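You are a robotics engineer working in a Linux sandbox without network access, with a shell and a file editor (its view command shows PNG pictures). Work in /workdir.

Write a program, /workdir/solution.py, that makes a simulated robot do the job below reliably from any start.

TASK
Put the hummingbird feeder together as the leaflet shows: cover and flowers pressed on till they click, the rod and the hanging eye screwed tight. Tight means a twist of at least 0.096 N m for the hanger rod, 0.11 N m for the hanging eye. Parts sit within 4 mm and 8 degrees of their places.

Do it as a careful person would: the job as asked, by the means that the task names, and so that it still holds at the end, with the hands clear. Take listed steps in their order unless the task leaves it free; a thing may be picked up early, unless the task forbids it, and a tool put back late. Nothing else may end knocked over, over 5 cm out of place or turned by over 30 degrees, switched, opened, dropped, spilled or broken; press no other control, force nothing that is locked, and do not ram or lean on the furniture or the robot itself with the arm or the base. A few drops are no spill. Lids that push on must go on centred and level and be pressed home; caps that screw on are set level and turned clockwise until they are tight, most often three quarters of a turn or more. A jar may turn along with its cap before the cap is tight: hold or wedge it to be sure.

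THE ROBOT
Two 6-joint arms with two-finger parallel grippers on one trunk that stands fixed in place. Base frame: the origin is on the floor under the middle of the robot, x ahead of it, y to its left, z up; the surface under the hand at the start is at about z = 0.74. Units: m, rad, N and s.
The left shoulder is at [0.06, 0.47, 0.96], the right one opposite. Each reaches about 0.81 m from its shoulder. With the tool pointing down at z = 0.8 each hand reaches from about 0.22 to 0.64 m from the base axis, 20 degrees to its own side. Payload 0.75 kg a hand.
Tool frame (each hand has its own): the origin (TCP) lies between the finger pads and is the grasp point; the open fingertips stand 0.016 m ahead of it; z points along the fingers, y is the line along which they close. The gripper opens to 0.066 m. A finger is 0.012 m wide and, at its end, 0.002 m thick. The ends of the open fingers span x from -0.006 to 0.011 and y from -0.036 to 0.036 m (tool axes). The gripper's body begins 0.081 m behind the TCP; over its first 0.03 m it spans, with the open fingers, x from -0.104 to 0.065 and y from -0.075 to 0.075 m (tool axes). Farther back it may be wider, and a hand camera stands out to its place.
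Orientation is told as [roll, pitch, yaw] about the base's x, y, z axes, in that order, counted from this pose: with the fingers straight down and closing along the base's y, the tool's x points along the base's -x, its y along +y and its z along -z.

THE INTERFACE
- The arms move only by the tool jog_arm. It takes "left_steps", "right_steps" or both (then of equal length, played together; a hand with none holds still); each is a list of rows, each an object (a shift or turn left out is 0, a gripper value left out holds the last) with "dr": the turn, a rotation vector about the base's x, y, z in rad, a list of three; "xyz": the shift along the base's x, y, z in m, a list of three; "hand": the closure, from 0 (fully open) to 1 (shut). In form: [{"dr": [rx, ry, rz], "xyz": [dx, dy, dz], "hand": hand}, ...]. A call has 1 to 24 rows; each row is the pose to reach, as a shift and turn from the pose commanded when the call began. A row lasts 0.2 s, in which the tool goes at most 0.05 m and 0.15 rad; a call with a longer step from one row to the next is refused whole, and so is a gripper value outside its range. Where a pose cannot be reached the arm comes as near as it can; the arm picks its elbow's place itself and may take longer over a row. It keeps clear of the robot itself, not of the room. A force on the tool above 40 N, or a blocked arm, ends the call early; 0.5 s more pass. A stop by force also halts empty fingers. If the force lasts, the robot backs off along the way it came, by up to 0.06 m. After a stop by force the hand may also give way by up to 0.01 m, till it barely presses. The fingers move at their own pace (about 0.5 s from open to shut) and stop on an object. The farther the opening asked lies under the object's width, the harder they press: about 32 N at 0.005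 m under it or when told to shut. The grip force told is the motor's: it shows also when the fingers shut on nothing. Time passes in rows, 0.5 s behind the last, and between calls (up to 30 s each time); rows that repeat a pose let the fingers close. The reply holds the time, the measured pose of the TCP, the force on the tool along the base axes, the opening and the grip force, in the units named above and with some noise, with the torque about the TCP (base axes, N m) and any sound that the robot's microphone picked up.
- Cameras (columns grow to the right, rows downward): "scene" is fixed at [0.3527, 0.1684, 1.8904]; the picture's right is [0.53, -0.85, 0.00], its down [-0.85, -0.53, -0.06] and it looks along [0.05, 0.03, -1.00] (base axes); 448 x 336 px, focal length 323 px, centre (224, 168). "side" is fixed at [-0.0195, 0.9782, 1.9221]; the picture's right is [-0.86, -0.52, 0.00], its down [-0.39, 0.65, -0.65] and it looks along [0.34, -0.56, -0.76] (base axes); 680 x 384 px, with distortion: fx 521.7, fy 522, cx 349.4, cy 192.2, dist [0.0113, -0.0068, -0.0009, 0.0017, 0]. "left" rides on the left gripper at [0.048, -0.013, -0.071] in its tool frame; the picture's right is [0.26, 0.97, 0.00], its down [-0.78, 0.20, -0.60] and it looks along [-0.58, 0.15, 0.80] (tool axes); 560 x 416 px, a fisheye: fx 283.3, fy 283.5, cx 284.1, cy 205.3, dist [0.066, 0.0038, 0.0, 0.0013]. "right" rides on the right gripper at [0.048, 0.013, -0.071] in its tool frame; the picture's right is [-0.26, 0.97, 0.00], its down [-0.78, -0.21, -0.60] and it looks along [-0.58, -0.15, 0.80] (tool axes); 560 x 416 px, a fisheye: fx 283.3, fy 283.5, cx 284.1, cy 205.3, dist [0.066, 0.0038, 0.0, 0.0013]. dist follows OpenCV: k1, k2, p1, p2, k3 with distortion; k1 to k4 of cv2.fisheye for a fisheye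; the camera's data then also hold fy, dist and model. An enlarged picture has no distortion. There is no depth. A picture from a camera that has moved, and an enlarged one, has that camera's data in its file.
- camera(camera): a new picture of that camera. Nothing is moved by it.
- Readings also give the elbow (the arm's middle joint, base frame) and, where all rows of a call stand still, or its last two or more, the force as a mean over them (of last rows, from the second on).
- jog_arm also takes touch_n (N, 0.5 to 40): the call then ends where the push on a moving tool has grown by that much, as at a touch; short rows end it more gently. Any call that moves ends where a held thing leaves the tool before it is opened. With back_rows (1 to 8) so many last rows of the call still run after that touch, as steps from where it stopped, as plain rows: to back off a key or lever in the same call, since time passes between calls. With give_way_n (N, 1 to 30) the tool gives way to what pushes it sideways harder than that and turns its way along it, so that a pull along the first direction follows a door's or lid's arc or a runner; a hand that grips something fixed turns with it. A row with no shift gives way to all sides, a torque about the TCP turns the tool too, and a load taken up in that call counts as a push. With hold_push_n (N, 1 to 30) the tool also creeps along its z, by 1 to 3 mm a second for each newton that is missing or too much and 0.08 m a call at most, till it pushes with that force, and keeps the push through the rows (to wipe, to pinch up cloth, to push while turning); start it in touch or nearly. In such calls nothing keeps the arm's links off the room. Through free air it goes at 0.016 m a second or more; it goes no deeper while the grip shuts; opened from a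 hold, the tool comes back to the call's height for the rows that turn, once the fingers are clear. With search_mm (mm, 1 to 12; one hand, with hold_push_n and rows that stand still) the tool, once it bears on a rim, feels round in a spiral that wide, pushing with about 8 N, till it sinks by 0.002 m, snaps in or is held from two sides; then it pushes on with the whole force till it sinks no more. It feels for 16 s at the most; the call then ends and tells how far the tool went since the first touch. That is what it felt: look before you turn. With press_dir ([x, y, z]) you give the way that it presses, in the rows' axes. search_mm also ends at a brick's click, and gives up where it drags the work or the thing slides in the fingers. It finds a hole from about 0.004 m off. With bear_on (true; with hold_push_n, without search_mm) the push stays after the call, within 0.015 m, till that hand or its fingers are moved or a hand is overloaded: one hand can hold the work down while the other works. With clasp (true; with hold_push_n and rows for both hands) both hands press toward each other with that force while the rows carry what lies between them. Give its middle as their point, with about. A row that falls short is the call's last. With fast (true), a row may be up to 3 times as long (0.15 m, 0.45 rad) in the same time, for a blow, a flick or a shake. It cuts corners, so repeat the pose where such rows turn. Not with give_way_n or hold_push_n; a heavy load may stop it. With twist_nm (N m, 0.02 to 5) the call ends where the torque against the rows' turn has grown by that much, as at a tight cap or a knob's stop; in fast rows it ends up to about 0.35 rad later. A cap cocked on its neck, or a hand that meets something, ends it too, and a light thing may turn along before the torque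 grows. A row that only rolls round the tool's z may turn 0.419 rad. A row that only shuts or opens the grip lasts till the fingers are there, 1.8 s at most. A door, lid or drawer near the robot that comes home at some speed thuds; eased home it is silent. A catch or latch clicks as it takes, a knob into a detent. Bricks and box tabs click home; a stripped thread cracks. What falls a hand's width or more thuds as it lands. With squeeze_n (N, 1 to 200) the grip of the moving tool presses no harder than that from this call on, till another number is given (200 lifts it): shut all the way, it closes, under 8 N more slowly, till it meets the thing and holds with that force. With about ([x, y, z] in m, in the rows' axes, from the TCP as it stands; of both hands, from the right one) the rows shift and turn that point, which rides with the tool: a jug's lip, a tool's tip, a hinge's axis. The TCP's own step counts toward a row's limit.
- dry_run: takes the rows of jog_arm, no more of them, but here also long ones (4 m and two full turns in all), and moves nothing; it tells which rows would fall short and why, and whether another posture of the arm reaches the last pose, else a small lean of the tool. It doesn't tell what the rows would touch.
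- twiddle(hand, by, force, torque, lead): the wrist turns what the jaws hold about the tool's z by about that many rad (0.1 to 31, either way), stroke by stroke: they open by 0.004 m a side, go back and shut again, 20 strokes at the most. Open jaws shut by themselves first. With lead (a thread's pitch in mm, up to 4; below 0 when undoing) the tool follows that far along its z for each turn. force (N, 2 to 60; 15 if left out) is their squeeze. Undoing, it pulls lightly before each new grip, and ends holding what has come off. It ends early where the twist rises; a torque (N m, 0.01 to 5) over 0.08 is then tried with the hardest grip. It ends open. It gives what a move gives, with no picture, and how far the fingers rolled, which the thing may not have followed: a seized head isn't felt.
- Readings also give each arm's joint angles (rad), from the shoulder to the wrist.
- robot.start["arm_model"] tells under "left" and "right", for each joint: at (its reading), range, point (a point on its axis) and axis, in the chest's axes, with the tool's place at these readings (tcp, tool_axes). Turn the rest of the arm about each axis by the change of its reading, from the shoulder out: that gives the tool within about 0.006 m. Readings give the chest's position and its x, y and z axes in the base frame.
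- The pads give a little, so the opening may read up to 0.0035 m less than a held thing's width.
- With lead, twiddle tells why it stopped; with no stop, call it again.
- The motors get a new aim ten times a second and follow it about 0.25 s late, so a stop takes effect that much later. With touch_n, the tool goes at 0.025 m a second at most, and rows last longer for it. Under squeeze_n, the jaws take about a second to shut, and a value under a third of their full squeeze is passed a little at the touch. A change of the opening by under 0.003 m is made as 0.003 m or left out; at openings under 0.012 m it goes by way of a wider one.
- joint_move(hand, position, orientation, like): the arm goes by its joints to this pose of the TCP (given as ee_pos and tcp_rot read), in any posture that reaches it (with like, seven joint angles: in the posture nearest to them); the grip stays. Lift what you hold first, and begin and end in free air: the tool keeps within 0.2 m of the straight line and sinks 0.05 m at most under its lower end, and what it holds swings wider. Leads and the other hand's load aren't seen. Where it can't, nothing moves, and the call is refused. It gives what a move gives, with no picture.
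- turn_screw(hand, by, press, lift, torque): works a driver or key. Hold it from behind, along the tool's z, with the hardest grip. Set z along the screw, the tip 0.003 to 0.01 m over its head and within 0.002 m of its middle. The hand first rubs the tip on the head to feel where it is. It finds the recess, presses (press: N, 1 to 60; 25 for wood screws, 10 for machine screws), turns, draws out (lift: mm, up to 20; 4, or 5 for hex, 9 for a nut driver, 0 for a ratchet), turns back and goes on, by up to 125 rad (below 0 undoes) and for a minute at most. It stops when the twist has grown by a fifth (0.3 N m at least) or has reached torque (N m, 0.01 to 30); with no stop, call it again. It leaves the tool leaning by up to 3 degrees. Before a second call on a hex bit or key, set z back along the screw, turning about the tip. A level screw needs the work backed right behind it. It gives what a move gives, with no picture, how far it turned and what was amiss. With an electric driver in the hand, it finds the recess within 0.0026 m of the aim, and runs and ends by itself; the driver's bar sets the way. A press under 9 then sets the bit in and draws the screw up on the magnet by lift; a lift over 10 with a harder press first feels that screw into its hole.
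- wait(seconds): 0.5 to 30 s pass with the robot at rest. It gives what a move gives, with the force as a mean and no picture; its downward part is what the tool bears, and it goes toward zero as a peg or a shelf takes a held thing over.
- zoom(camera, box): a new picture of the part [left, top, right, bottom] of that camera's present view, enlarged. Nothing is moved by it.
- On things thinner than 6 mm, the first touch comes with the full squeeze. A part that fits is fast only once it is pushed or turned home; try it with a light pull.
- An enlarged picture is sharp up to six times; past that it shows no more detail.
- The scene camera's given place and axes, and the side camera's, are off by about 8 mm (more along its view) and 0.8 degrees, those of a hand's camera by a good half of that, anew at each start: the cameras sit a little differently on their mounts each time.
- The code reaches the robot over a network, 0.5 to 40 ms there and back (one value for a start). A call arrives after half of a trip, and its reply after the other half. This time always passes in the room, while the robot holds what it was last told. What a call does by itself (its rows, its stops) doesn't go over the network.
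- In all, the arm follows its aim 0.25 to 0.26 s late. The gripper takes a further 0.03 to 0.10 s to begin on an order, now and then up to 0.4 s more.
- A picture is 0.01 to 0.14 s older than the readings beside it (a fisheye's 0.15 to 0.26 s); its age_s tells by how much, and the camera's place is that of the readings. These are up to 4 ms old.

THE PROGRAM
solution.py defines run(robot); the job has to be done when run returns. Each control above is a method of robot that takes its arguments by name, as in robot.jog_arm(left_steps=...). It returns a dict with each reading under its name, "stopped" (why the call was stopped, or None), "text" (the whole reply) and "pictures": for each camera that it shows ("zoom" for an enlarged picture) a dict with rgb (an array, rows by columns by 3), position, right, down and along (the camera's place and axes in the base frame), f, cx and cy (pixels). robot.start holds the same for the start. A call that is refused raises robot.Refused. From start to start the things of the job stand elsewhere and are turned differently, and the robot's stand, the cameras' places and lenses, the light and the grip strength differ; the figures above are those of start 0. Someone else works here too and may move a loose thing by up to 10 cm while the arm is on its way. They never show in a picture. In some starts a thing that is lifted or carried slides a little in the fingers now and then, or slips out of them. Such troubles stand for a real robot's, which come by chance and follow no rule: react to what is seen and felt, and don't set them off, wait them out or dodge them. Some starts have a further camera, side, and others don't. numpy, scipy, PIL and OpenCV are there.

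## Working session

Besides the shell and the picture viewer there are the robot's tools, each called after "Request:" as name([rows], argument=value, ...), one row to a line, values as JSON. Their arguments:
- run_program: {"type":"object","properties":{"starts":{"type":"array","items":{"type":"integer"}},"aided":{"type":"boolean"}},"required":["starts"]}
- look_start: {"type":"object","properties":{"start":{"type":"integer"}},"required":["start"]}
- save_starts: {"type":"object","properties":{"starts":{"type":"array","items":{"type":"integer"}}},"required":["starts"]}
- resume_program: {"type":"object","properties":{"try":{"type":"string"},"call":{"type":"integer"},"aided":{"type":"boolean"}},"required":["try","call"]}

Start 0 reads:
t: 0.0
left_ee_pos: [0.3098, 0.1711, 1.0564]
left_tcp_rot: [0.007, 0.007, -0.002]
left_force: [-0.2, 0.1, -0.8]
left_moment: [0.02, 0.03, 0.01]
left_finger_gap: 0.0659
left_gripper_force: 0.1
left_joint angles: [0.874, 0.108, 0.0, 1.447, 0.002, 1.597, 0.871]
left_elbow: [0.119, 0.3999, 1.2519]
right_ee_pos: [0.3291, -0.1315, 1.0184]
right_tcp_rot: [-0.012, 0.009, 0.0]
right_force: [0.4, 0.9, 1.0]
right_moment: [0.01, -0.01, 0.03]
right_finger_gap: 0.0659
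right_gripper_force: 0.1
right_joint angles: [0.901, 0.264, 0.0, 1.36, 0.0, 1.531, 0.899]
right_elbow: [0.1441, -0.364, 1.2338]
chest position: [0.0001, 0.0, 0.96]
chest axes: [[1.0, -0.0004, 0.0], [0.0004, 1.0, 0.0], [0.0, 0.0, 1.0]]
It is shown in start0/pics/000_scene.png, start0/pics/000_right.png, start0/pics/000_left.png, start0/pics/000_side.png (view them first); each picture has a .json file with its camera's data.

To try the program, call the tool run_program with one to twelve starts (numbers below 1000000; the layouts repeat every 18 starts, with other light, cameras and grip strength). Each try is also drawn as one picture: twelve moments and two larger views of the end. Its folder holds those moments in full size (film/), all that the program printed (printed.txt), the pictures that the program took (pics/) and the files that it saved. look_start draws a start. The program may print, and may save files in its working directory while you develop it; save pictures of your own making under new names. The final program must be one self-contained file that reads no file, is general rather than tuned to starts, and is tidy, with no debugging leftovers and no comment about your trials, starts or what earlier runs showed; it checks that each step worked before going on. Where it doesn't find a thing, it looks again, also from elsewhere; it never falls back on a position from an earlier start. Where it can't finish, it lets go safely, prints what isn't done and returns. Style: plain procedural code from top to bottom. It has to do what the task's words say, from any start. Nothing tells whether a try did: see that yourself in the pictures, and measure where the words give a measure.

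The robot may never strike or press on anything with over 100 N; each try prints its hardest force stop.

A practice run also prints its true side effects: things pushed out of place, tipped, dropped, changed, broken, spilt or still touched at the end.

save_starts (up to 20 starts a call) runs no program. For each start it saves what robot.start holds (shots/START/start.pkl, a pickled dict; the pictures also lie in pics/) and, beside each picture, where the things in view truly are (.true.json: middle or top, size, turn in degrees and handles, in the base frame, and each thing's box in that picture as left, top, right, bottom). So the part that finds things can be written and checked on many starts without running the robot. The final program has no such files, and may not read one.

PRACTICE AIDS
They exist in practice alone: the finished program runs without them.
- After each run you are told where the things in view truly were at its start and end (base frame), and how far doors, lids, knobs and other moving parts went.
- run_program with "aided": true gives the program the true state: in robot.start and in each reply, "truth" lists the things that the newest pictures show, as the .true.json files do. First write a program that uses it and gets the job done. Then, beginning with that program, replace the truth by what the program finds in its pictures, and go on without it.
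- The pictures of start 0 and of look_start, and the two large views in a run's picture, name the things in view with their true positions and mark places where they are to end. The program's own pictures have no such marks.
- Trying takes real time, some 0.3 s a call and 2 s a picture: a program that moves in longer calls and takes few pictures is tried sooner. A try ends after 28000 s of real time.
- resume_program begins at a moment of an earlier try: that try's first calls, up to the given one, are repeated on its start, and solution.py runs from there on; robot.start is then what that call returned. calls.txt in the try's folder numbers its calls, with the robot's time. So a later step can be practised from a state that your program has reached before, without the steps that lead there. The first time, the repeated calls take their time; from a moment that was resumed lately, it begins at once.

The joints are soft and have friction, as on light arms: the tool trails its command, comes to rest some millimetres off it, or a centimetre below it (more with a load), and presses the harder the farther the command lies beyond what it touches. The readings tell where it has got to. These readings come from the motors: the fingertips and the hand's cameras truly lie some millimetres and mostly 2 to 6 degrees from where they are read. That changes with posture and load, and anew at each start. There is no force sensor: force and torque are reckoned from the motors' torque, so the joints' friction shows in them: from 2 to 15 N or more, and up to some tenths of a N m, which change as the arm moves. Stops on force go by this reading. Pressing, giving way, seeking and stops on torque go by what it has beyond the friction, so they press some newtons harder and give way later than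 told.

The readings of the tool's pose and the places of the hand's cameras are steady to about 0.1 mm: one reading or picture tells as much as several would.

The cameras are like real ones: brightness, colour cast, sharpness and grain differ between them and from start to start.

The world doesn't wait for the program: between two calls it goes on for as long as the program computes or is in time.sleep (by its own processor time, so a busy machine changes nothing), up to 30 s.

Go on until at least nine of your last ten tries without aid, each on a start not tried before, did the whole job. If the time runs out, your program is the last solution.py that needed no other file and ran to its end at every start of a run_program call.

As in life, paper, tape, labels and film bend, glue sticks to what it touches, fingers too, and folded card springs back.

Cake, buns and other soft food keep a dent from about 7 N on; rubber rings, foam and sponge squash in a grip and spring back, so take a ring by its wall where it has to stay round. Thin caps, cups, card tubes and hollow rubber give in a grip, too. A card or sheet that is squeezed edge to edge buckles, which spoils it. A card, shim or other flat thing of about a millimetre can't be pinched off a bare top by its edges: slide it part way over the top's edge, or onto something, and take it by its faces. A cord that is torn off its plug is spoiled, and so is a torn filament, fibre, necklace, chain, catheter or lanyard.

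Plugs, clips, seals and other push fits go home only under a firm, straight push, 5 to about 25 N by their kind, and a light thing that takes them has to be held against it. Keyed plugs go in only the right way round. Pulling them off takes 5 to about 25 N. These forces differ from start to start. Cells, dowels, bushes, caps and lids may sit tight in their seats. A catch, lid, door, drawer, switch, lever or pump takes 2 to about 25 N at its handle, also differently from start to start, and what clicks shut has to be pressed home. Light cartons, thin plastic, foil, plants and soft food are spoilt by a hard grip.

```bash
cd /workdir; ls -laR . | head -50; for f in start0/pics/*.json; do echo $f; cat $f; echo; done; nproc; free -g; python3 -V
```

```text
.:
total 16
drwxr-xr-x  4 agent agent 4096 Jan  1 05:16 .
drwxr-xr-x 22 root  root  4096 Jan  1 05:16 ..
drwxr-xr-x  2 agent agent 4096 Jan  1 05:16 pics
drwxr-xr-x  3 agent agent 4096 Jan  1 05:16 start0

./pics:
total 8
drwxr-xr-x 2 agent agent 4096 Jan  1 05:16 .
drwxr-xr-x 4 agent agent 4096 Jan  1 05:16 ..

./start0:
total 12
drwxr-xr-x 3 agent agent 4096 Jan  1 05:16 .
drwxr-xr-x 4 agent agent 4096 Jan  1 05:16 ..
drwxr-xr-x 2 agent agent 4096 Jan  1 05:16 pics

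./start0/pics:
total 1352
drwxr-xr-x 2 agent agent   4096 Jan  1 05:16 .
drwxr-xr-x 3 agent agent   4096 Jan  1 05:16 ..
-rw-r--r-- 1 agent agent    269 Jan  1  1970 000_left.json
-rw-r--r-- 1 agent agent 365587 Jan  1  1970 000_left.png
-rw-r--r-- 1 agent agent    271 Jan  1  1970 000_right.json
-rw-r--r-- 1 agent agent 344002 Jan  1  1970 000_right.png
-rw-r--r-- 1 agent agent    194 Jan  1  1970 000_scene.json
-rw-r--r-- 1 agent agent 272469 Jan  1  1970 000_scene.png
-rw-r--r-- 1 agent agent    278 Jan  1  1970 000_side.json
-rw-r--r-- 1 agent agent 370447 Jan  1  1970 000_side.png
start0/pics/000_left.json
{"position": [0.2622, 0.1575, 1.1274], "right": [-0.2547, 0.9669, 0.0095], "down": [0.7805, 0.1998, 0.5923], "along": [0.5708, 0.1583, -0.8057], "f": 283.3, "cx": 284.1, "cy": 205.3, "fy": 283.5, "dist": [0.066, 0.0038, 0.0, 0.0013], "model": "fisheye", "age_s": 0.197}
start0/pics/000_right.json
{"position": [0.2817, -0.1177, 1.0893], "right": [0.2553, 0.9668, -0.0132], "down": [0.7807, -0.1981, 0.5927], "along": [0.5703, -0.1616, -0.8053], "f": 283.3, "cx": 284.1, "cy": 205.3, "fy": 283.5, "dist": [0.066, 0.0038, 0.0, 0.0013], "model": "fisheye", "age_s": 0.22}
start0/pics/000_scene.json
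{"position": [0.3527, 0.1684, 1.8904], "right": [0.5312, -0.8472, 0.0], "down": [-0.8457, -0.5303, -0.06], "along": [0.0508, 0.0319, -0.9982], "f": 323.3, "cx": 224.0, "cy": 168.0, "age_s": 0.1}
start0/pics/000_side.json
{"position": [-0.0195, 0.9782, 1.9221], "right": [-0.8565, -0.5162, 0.0], "down": [-0.3922, 0.6506, -0.6503], "along": [0.3357, -0.5569, -0.7597], "f": 521.7, "cx": 349.4, "cy": 192.2, "fy": 522.0, "dist": [0.0113, -0.0068, -0.0009, 0.0017, 0], "model": "radial", "age_s": 0.09}
2
               total        used        free      shared  buff/cache   available
Mem:               3           0           3           0           0           3
Swap:              0           0           0
Python 3.13.15
```

View /workdir/start0/pics/000_scene.png

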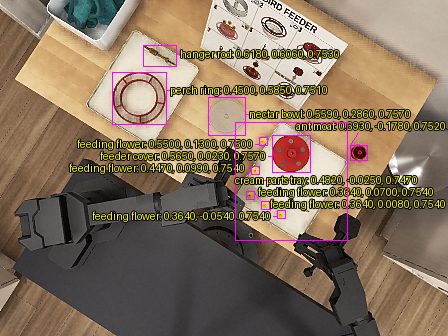

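View /workdir/start0/pics/000_right.png

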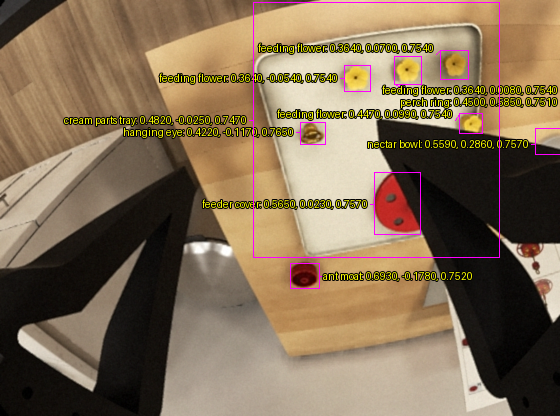

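View /workdir/start0/pics/000_left.png

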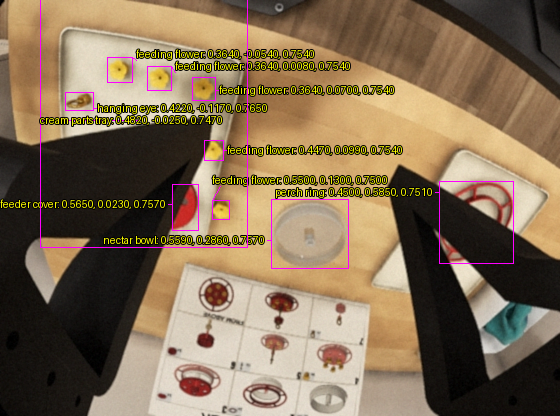

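View /workdir/start0/pics/000_side.png

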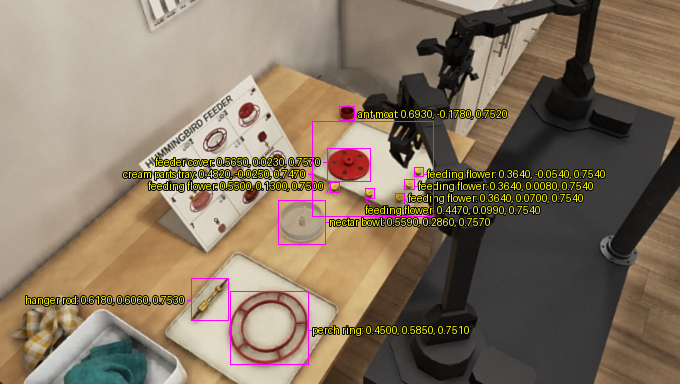

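Request:
save_starts(starts=[0,1,2,3,4,5,6,7,8,9,10,11,12,13,14,15,16,17])

```text
shots/0: start.pkl, pics/000_scene.true.json, pics/000_right.true.json, pics/000_left.true.json, pics/000_side.true.json
shots/1: start.pkl, pics/000_scene.true.json, pics/000_right.true.json, pics/000_left.true.json, pics/000_side.true.json
shots/2: start.pkl, pics/000_scene.true.json, pics/000_right.true.json, pics/000_left.true.json, pics/000_side.true.json
shots/3: start.pkl, pics/000_scene.true.json, pics/000_right.true.json, pics/000_left.true.json, pics/000_side.true.json
shots/4: start.pkl, pics/000_scene.true.json, pics/000_right.true.json, pics/000_left.true.json, pics/000_side.true.json
shots/5: start.pkl, pics/000_scene.true.json, pics/000_right.true.json, pics/000_left.true.json, pics/000_side.true.json
shots/6: start.pkl, pics/000_scene.true.json, pics/000_right.true.json, pics/000_left.true.json, pics/000_side.true.json
shots/7: start.pkl, pics/000_scene.true.json, pics/000_right.true.json, pics/000_left.true.json, pics/000_side.true.json
shots/8: start.pkl, pics/000_scene.true.json, pics/000_right.true.json, pics/000_left.true.json, pics/000_side.true.json
shots/9: start.pkl, pics/000_scene.true.json, pics/000_right.true.json, pics/000_left.true.json, pics/000_side.true.json
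shots/10: start.pkl, pics/000_scene.true.json, pics/000_right.true.json, pics/000_left.true.json, pics/000_side.true.json
shots/11: start.pkl, pics/000_scene.true.json, pics/000_right.true.json, pics/000_left.true.json, pics/000_side.true.json
shots/12: start.pkl, pics/000_scene.true.json, pics/000_right.true.json, pics/000_left.true.json, pics/000_side.true.json
shots/13: start.pkl, pics/000_scene.true.json, pics/000_right.true.json, pics/000_left.true.json, pics/000_side.true.json
shots/14: start.pkl, pics/000_scene.true.json, pics/000_right.true.json, pics/000_left.true.json, pics/000_side.true.json
shots/15: start.pkl, pics/000_scene.true.json, pics/000_right.true.json, pics/000_left.true.json, pics/000_side.true.json
shots/16: start.pkl, pics/000_scene.true.json, pics/000_right.true.json, pics/000_left.true.json, pics/000_side.true.json
shots/17: start.pkl, pics/000_scene.true.json, pics/000_right.true.json, pics/000_left.true.json, pics/000_side.true.json
```

```bash
cd /workdir; cat > solution.py <<'E'
import numpy as np
from PIL import Image
def run(robot):
    s=robot.start
    for k,v in s.items():
        if k!='pictures': print(k, v)
    print({k:{a:(b if a!='rgb' else b.shape) for a,b in v.items()} for k,v in s['pictures'].items()})
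    print([a for a in dir(robot)])
    for cam,box in [('side',[130,70,300,260]),('scene',[200,0,350,115]),('left',[140,255,380,416]),('scene',[215,105,380,245]),('scene',[80,30,200,140]),('side',[160,240,330,384]),('side',[270,100,440,250])]:
        r=robot.zoom(camera=cam,box=box)
        print(r['text'])
        print({k:{a:(b if a!='rgb' else b.shape) for a,b in v.items()} for k,v in r['pictures'].items()})
E
```

```text
(no output)
```

Request:
run_program(starts=[0], aided=true)

```text
start 0: the program ran to its end; ended at 0 s after 7 calls; force stops 0; side effects: none; picture: runs/002_start0/film.png
truly, at the start (base frame, m): nectar bowl middle [0.559, 0.286, 0.757], turned -135.0 degrees; perch ring middle [0.45, 0.585, 0.751], turned -90.0 degrees; ant moat middle [0.693, -0.178, 0.752], turned 27.0 degrees; feeder cover middle [0.565, 0.023, 0.757], turned -94.0 degrees; feeding flower middle [0.364, 0.07, 0.754], turned -90.0 degrees; feeding flower middle [0.364, 0.008, 0.754], turned -90.0 degrees; feeding flower middle [0.364, -0.054, 0.754], turned -90.0 degrees; feeding flower middle [0.447, 0.099, 0.754], turned -168.0 degrees; feeding flower middle [0.55, 0.13, 0.75], turned 11.0 degrees; hanger rod middle [0.618, 0.606, 0.753], turned -180.0 degrees; hanging eye middle [0.422, -0.117, 0.765], turned -90.0 degrees; cream parts tray middle [0.482, -0.025, 0.747], turned -90.0 degrees
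truly, at the end (base frame, m): nectar bowl middle [0.559, 0.286, 0.757], turned -135.0 degrees; perch ring middle [0.45, 0.585, 0.751], turned -90.0 degrees; ant moat middle [0.693, -0.178, 0.752], turned 27.0 degrees; feeder cover middle [0.565, 0.023, 0.757], turned -94.0 degrees; feeding flower middle [0.364, 0.07, 0.754], turned -90.0 degrees; feeding flower middle [0.364, 0.008, 0.754], turned -90.0 degrees; feeding flower middle [0.364, -0.054, 0.754], turned -90.0 degrees; feeding flower middle [0.447, 0.099, 0.754], turned -168.0 degrees; feeding flower middle [0.55, 0.13, 0.75], turned 11.0 degrees; hanger rod middle [0.618, 0.606, 0.753], turned -180.0 degrees; hanging eye middle [0.422, -0.117, 0.765], turned -90.0 degrees; cream parts tray middle [0.482, -0.025, 0.747], turned -90.0 degrees
ttribute__', '__getstate__', '__gt__', '__hash__', '__init__', '__init_subclass__', '__le__', '__lt__', '__module__', '__ne__', '__new__', '__reduce__', '__reduce_ex__', '__repr__', '__setattr__', '__sizeof__', '__static_attributes__', '__str__', '__subclasshook__', '__weakref__', '_answer', '_n', 'start']
2.03 times; it has an f, cx and cy of its own
{'zoom': {'position': array([-0.0195,  0.9782,  1.9221]), 'right': array([-0.8565, -0.5162,  0.    ]), 'down': array([-0.3922,  0.6506, -0.6503]), 'along': array([ 0.3357, -0.5569, -0.7597]), 'f': 1057.9, 'cx': 612.5, 'cy': 247.2, 'age_s': 0.083, 'rgb': (385, 680, 3)}}
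2.92 times; it has an f, cx and cy of its own
{'zoom': {'position': array([0.3527, 0.1684, 1.8904]), 'right': array([ 0.5312, -0.8472,  0.    ]), 'down': array([-0.8457, -0.5303, -0.06  ]), 'along': array([ 0.0508,  0.0319, -0.9982]), 'f': 944.5, 'cx': 75.0, 'cy': 490.9, 'age_s': 0.086, 'rgb': (336, 448, 3)}}
1.86 times; it has an f, cx and cy of its own
{'zoom': {'position': array([0.2622, 0.1576, 1.1274]), 'right': array([-0.2551,  0.9668,  0.0095]), 'down': array([0.7804, 0.2002, 0.5923]), 'along': array([ 0.5707,  0.1585, -0.8057]), 'f': 526.0, 'cx': 342.7, 'cy': -17.2, 'age_s': 0.199, 'rgb': (560, 560, 3)}}
2.40 times; it has an f, cx and cy of its own
{'zoom': {'position': array([0.3527, 0.1684, 1.8904]), 'right': array([ 0.5312, -0.8472,  0.    ]), 'down': array([-0.8457, -0.5303, -0.06  ]), 'along': array([ 0.0508,  0.0319, -0.9982]), 'f': 775.8, 'cx': 47.6, 'cy': 151.2, 'age_s': 0.129, 'rgb': (336, 448, 3)}}
3.05 times; it has an f, cx and cy of its own
{'zoom': {'position': array([0.3527, 0.1684, 1.8904]), 'right': array([ 0.5312, -0.8472,  0.    ]), 'down': array([-0.8457, -0.5303, -0.06  ]), 'along': array([ 0.0508,  0.0319, -0.9982]), 'f': 987.4, 'cx': 480.6, 'cy': 421.5, 'age_s': 0.113, 'rgb': (336, 448, 3)}}
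2.67 times; it has an f, cx and cy of its own
{'zoom': {'position': array([-0.0195,  0.9782,  1.9221]), 'right': array([-0.8565, -0.5162,  0.    ]), 'down': array([-0.3922,  0.6506, -0.6503]), 'along': array([ 0.3357, -0.5569, -0.7597]), 'f': 1395.5, 'cx': 619.4, 'cy': -128.0, 'age_s': 0.086, 'rgb': (385, 680, 3)}}
2.57 times; it has an f, cx and cy of its own
{'zoom': {'position': array([-0.0195,  0.9782,  1.9221]), 'right': array([-0.8565, -0.5162,  0.    ]), 'down': array([-0.3922,  0.6506, -0.6503]), 'along': array([ 0.3357, -0.5569, -0.7597]), 'f': 1339.3, 'cx': 325.7, 'cy': 236.3, 'age_s': 0.069, 'rgb': (385, 680, 3)}}
```

```bash
cd /workdir; ls -R runs; cat runs/002_start0/printed.txt | head -60; cat runs/002_start0/calls.txt; cat shots/0/pics/000_scene.true.json
```

```text
runs:
002_start0

runs/002_start0:
calls.txt
film
film.png
pics
printed.txt
solution.py

runs/002_start0/film:
00_0s.png
01_0s.png
02_0s.png
03_0s.png
04_0s.png
05_0s.png
06_0s.png
07_0s.png
08_0s.png
09_0s.png
10_0s.png
11_0s.png

runs/002_start0/pics:
000_left.json
000_left.png
000_right.json
000_right.png
000_scene.json
000_scene.png
000_side.json
000_side.png
001_zoom.json
001_zoom.png
002_zoom.json
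002_zoom.png
003_zoom.json
003_zoom.png
004_zoom.json
004_zoom.png
005_zoom.json
005_zoom.png
006_zoom.json
006_zoom.png
007_zoom.json
007_zoom.png
stopped None
text t: 0.0
left_ee_pos: [0.3098, 0.1711, 1.0564]
left_tcp_rot: [0.007, 0.007, -0.002]
left_force: [-0.2, 0.1, -0.8]
left_moment: [0.02, 0.03, 0.01]
left_finger_gap: 0.0659
left_gripper_force: 0.1
left_joint angles: [0.874, 0.108, 0.0, 1.447, 0.002, 1.597, 0.871]
left_elbow: [0.119, 0.3999, 1.2519]
right_ee_pos: [0.3291, -0.1315, 1.0184]
right_tcp_rot: [-0.012, 0.009, 0.0]
right_force: [0.4, 0.9, 1.0]
right_moment: [0.01, -0.01, 0.03]
right_finger_gap: 0.0659
right_gripper_force: 0.1
right_joint angles: [0.901, 0.264, 0.0, 1.36, 0.0, 1.531, 0.899]
right_elbow: [0.1441, -0.364, 1.2338]
chest position: [0.0001, 0.0, 0.96]
chest axes: [[1.0, -0.0004, 0.0], [0.0004, 1.0, 0.0], [0.0, 0.0, 1.0]]
t 0.0
left_ee_pos [0.3098, 0.1711, 1.0564]
left_tcp_rot [0.007, 0.007, -0.002]
left_force [-0.2, 0.1, -0.8]
left_moment [0.02, 0.03, 0.01]
left_finger_gap 0.0659
left_gripper_force 0.1
left_joint angles [0.874, 0.108, 0.0, 1.447, 0.002, 1.597, 0.871]
left_elbow [0.119, 0.3999, 1.2519]
right_ee_pos [0.3291, -0.1315, 1.0184]
right_tcp_rot [-0.012, 0.009, 0.0]
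right_force [0.4, 0.9, 1.0]
right_moment [0.01, -0.01, 0.03]
right_finger_gap 0.0659
right_gripper_force 0.1
right_joint angles [0.901, 0.264, 0.0, 1.36, 0.0, 1.531, 0.899]
right_elbow [0.1441, -0.364, 1.2338]
chest position [0.0001, 0.0, 0.96]
chest axes [[1.0, -0.0004, 0.0], [0.0004, 1.0, 0.0], [0.0, 0.0, 1.0]]
truth [{'name': 'nectar bowl', 'centre': [0.559, 0.286, 0.757], 'size': [0.132, 0.132, 0.034], 'yaw': -135.0, 'tilt': 0, 'foot_top_z': [0.74, 0.774]}, {'name': 'perch ring', 'centre': [0.45, 0.585, 0.751], 'size': [0.187, 0.188, 0.014], 'yaw': -90.0, 'tilt': 0, 'foot_top_z': [0.744, 0.758]}, {'name': 'ant moat', 'centre': [0.693, -0.178, 0.752], 'size': [0.05, 0.05, 0.024], 'yaw': 27.0, 'tilt': 0, 'foot_top_z': [0.74, 0.764]}, {'name': 'feeder cover', 'centre': [0.565, 0.023, 0.757], 'size': [0.132, 0.132, 0.027], 'yaw': -94.0, 'tilt': 0, 'foot_top_z': [0.744, 0.771]}, {'name': 'feeding flower', 'centre': [0.364, 0.07, 0.754], 'size': [0.027, 0.027, 0.021], 'yaw': -90.0, 'tilt': 0, 'foot_top_z': [0.744, 0.765]}, {'name': 'feeding flower', 'centre': [0.364, 0.008, 0.754], 'size': [0.027, 0.027, 0.021], 'yaw': -90.0, 'tilt': 0, 'foot_top_z': [0.744, 0.765]}, {'name': 'feeding flower', 'centre': [0.364, -0.054, 0.754], 'size': [0.027, 0.027, 0.021], 'yaw': -90.0, 'tilt': 0, 'foot_top_z': [0.744, 0.765]}, {'name': 'feeding flower', 'centre': [0.447, 0.099, 0.754], 'size': [0.027, 0.027, 0.021], 'yaw': -168.0, 'tilt': 0, 'foot_top_z': [0.744, 0.765]}, {'name': 'feeding flower', 'centre': [0.55, 0.13, 0.75], 'size': [0.027, 0.027, 0.021], 'yaw': 11.0, 'tilt': 0, 'foot_top_z': [0.74, 0.761]}, {'name': 'hanger rod', 'centre': [0.618, 0.606, 0.753], 'size': [0.018, 0.018, 0.135], 'yaw': -180.0, 'tilt': 90, 'foot_top_z': [0.743, 0.763]}, {'name': 'hanging eye', 'centre':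 [0.422, -0.117, 0.765], 'size': [0.032, 0.018, 0.042], 'yaw': -90.0, 'tilt': 0, 'foot_top_z': [0.744, 0.786]}, {'name': 'cream parts tray', 'centre': [0.482, -0.025, 0.747], 'size': [0.28, 0.33, 0.014], 'yaw': -90.0, 'tilt': 0, 'foot_top_z': [0.74, 0.754]}]
arm_model {'left': {'at': [0.87389, 0.10873, 0.0, 1.44758, 0.00122, 1.59628, 0.87127], 'range': [[-3.05433, 3.05433], [-1.81514, 1.22173], [0.0, 0.0], [0.03491, 3.10669], [-3.05433, 3.05433], [-1.8326, 2.19911], [-3.05433, 3.05433]], 'point': [[0.06, 0.47, -0.0481], [0.06, 0.47, 0.0], [0.06, 0.47, 0.0], [0.1189, 0.3996, 0.2918], [0.2473, 0.2463, 0.2946], [0.3115, 0.1696, 0.2961], [0.3106, 0.1704, 0.1913]], 'axis': [[0.0, 0.0, -1.0], [0.7668, 0.6419, 0.0], [0.0, 0.0, 0.0], [0.7668, 0.6419, 0.0], [-0.6418, 0.7667, -0.0144], [0.7668, 0.6419, -0.0013], [0.0081, -0.0077, 0.9999]], 'slides': [False, False, False, False, False, False, False], 'tcp': [0.3099, 0.1711, 0.0963], 'tool_axes': [[-1.0, 0.0018, 0.0073], [0.0018, 1.0, 0.0077], [-0.0073, 0.0077, -0.9999]]}, 'right': {'at': [0.89972, 0.26442, 0.0, 1.36014, -0.00017, 1.53135, 0.89902], 'range': [[-3.05433, 3.05433], [-1.81514, 1.22173], [0.0, 0.0], [0.03491, 3.10669], [-3.05433, 3.05433], [-1.8326, 2.19911], [-3.05433, 3.05433]], 'point': [[0.06, -0.47, -0.048], [0.06, -0.47, 0.0], [0.06, -0.47, 0.0], [0.1445, -0.3636, 0.274], [0.2687, -0.2072, 0.2633], [0.3308, -0.129, 0.2579], [0.3298, -0.1302, 0.1532]], 'axis': [[0.0, 0.0, 1.0], [-0.7832, 0.6218, 0.0], [0.0, 0.0, 0.0], [-0.7832, 0.6218, 0.0], [0.6209, 0.782, -0.0537], [-0.7832, 0.6218, -0.0002], [-0.0088, -0.0114, -0.9999]], 'slides': [False, False, False, False, False, False, False], 'tcp': [0.3291, -0.1313, 0.0582], 'tool_axes': [[-1.0, 0.0001, 0.008], [0.0001, 0.9999, -0.0114], [-0.008, -0.0114, -0.9999]]}}
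{'scene': {'position': array([0.3527, 0.1684, 1.8904]), 'right': array([ 0.5312, -0.8472,  0.    ]), 'down': array([-0.8457, -0.5303, -0.06  ]), 'along': array([ 0.0508,  0.0319, -0.9982]), 'f': 323.3, 'cx': 224.0, 'cy': 168.0, 'age_s': 0.1, 'rgb': (336, 448, 3)}, 'right': {'position': array([ 0.2817, -0.1177,  1.0893]), 'right': array([ 0.2553,  0.9668, -0.0132]), 'down': array([ 0.7807, -0.1981,  0.5927]), 'along': array([ 0.5703, -0.1616, -0.8053]), 'f': 283.3, 'cx': 284.1, 'cy': 205.3, 'fy': 283.5, 'dist': array([0.066 , 0.0038, 0.    , 0.0013]), 'model': 'fisheye', 'age_s': 0.22, 'rgb': (416, 560, 3)}, 'left': {'position': array([0.2622, 0.1575, 1.1274]), 'right': array([-0.2547,  0.9669,  0.0095]), 'down': array([0.7805, 0.1998, 0.5923]), 'along': array([ 0.5708,  0.1583, -0.8057]), 'f': 283.3, 'cx': 284.1, 'cy': 205.3, 'fy': 283.5, 'dist': array([0.066 , 0.0038, 0.    , 0.0013]), 'model': 'fisheye', 'age_s': 0.197, 'rgb': (416, 560, 3)}, 'side': {'position': array([-0.0195,  0.9782,  1.9221]), 'right': array([-0.8565, -0.5162,  0.    ]), 'down': array([-0.3922,  0.6506, -0.6503]), 'along': array([ 0.3357, -0.5569, -0.7597]), 'f': 521.7, 'cx': 349.4, 'cy': 192.2, 'fy': 522.0, 'dist': array([ 0.0113, -0.0068, -0.0009,  0.0017,  0.    ]), 'model': 'radial', 'age_s': 0.09, 'rgb': (384, 680, 3)}}
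['Refused', '__class__', '__copy__', '__deepcopy__', '__delattr__', '__dict__', '__dir__', '__doc__', '__eq__', '__firstlineno__', '__format__', '__ge__', '__getattr__', '__getattribute__', '__getstate__', '__gt__', '__hash__', '__init__', '__init_subclass__', '__le__', '__lt__', '__module__', '__ne__', '__new__', '__reduce__', '__reduce_ex__', '__repr__', '__setattr__', '__sizeof__', '__static_attributes__', '__str__', '__subclasshook__', '__weakref__', '_answer', '_n', 'start']
2.03 times; it has an f, cx and cy of its own
{'zoom': {'position': array([-0.0195,  0.9782,  1.9221]), 'right': array([-0.8565, -0.5162,  0.    ]), 'down': array([-0.3922,  0.6506, -0.6503]), 'along': array([ 0.3357, -0.5569, -0.7597]), 'f': 1057.9, 'cx': 612.5, 'cy': 247.2, 'age_s': 0.083, 'rgb': (385, 680, 3)}}
2.92 times; it has an f, cx and cy of its own
{'zoom': {'position': array([0.3527, 0.1684, 1.8904]), 'right': array([ 0.5312, -0.8472,  0.    ]), 'down': array([-0.8457, -0.5303, -0.06  ]), 'along': array([ 0.0508,  0.0319, -0.9982]), 'f': 944.5, 'cx': 75.0, 'cy': 490.9, 'age_s': 0.086, 'rgb': (336, 448, 3)}}
1.86 times; it has an f, cx and cy of its own
{'zoom': {'position': array([0.2622, 0.1576, 1.1274]), 'right': array([-0.2551,  0.9668,  0.0095]), 'down': array([0.7804, 0.2002, 0.5923]), 'along': array([ 0.5707,  0.1585, -0.8057]), 'f': 526.0, 'cx': 342.7, 'cy': -17.2, 'age_s': 0.199, 'rgb': (560, 560, 3)}}
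2.40 times; it has an f, cx and cy of its own
{'zoom': {'position': array([0.3527, 0.1684, 1.8904]), 'right': array([ 0.5312, -0.8472,  0.    ]), 'down': array([-0.8457, -0.5303, -0.06  ]), 'along': array([ 0.0508,  0.0319, -0.9982]), 'f': 775.8, 'cx': 47.6, 'cy': 151.2, 'age_s': 0.129, 'rgb': (336, 448, 3)}}
3.05 times; it has an f, cx and cy of its own
{'zoom': {'position': array([0.3527, 0.1684, 1.8904]), 'right': array([ 0.5312, -0.8472,  0.    ]), 'down': array([-0.8457, -0.5303, -0.06  ]), 'along': array([ 0.0508,  0.0319, -0.9982]), 'f': 987.4, 'cx': 480.6, 'cy': 421.5, 'age_s': 0.113, 'rgb': (336, 448, 3)}}
2.67 times; it has an f, cx and cy of its own
{'zoom': {'position': array([-0.0195,  0.9782,  1.9221]), 'right': array([-0.8565, -0.5162,  0.    ]), 'down': array([-0.3922,  0.6506, -0.6503]), 'along': array([ 0.3357, -0.5569, -0.7597]), 'f': 1395.5, 'cx': 619.4, 'cy': -128.0, 'age_s': 0.086, 'rgb': (385, 680, 3)}}
2.57 times; it has an f, cx and cy of its own
{'zoom': {'position': array([-0.0195,  0.9782,  1.9221]), 'right': array([-0.8565, -0.5162,  0.    ]), 'down': array([-0.3922,  0.6506, -0.6503]), 'along': array([ 0.3357, -0.5569, -0.7597]), 'f': 1339.3, 'cx': 325.7, 'cy': 236.3, 'age_s': 0.069, 'rgb': (385, 680, 3)}}
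1 0.1 s zoom
2 0.1 s zoom
3 0.2 s zoom
4 0.2 s zoom
5 0.3 s zoom
6 0.3 s zoom
7 0.4 s zoom
{"time_s": 0.0, "things": [{"name": "nectar bowl", "centre": [0.559, 0.286, 0.757], "size": [0.132, 0.132, 0.034], "yaw": -135.0, "tilt": 0, "foot_top_z": [0.74, 0.774], "box": [208, 97, 245, 135]}, {"name": "perch ring", "centre": [0.45, 0.585, 0.751], "size": [0.187, 0.188, 0.014], "yaw": -90.0, "tilt": 0, "foot_top_z": [0.744, 0.758], "box": [112, 72, 166, 124]}, {"name": "ant moat", "centre": [0.693, -0.178, 0.752], "size": [0.05, 0.05, 0.024], "yaw": 27.0, "tilt": 0, "foot_top_z": [0.74, 0.764], "box": [350, 145, 367, 160]}, {"name": "feeder cover", "centre": [0.565, 0.023, 0.757], "size": [0.132, 0.132, 0.027], "yaw": -94.0, "tilt": 0, "foot_top_z": [0.744, 0.771], "box": [272, 135, 310, 172]}, {"name": "feeding flower", "centre": [0.364, 0.07, 0.754], "size": [0.027, 0.027, 0.021], "yaw": -90.0, "tilt": 0, "foot_top_z": [0.744, 0.765], "box": [246, 191, 254, 199]}, {"name": "feeding flower", "centre": [0.364, 0.008, 0.754], "size": [0.027, 0.027, 0.021], "yaw": -90.0, "tilt": 0, "foot_top_z": [0.744, 0.765], "box": [261, 201, 269, 209]}, {"name": "feeding flower", "centre": [0.364, -0.054, 0.754], "size": [0.027, 0.027, 0.021], "yaw": -90.0, "tilt": 0, "foot_top_z": [0.744, 0.765], "box": [277, 210, 285, 218]}, {"name": "feeding flower", "centre": [0.447, 0.099, 0.754], "size": [0.027, 0.027, 0.021], "yaw": -168.0, "tilt": 0, "foot_top_z": [0.744, 0.765], "box": [251, 166, 259, 174]}, {"name": "feeding flower", "centre": [0.55, 0.13, 0.75], "size": [0.027, 0.027, 0.021], "yaw": 11.0, "tilt": 0, "foot_top_z": [0.74, 0.761], "box": [259, 137, 267, 145]}, {"name": "hanger rod", "centre": [0.618, 0.606, 0.753], "size": [0.018, 0.018, 0.135], "yaw": -180.0, "tilt": 90, "foot_top_z":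 [0.743, 0.763], "box": [143, 45, 176, 66]}, {"name": "hanging eye", "centre": [0.422, -0.117, 0.765], "size": [0.032, 0.018, 0.042], "yaw": -90.0, "tilt": 0, "foot_top_z": [0.744, 0.786]}, {"name": "cream parts tray", "centre": [0.482, -0.025, 0.747], "size": [0.28, 0.33, 0.014], "yaw": -90.0, "tilt": 0, "foot_top_z": [0.74, 0.754], "box": [235, 122, 347, 240]}]}
```

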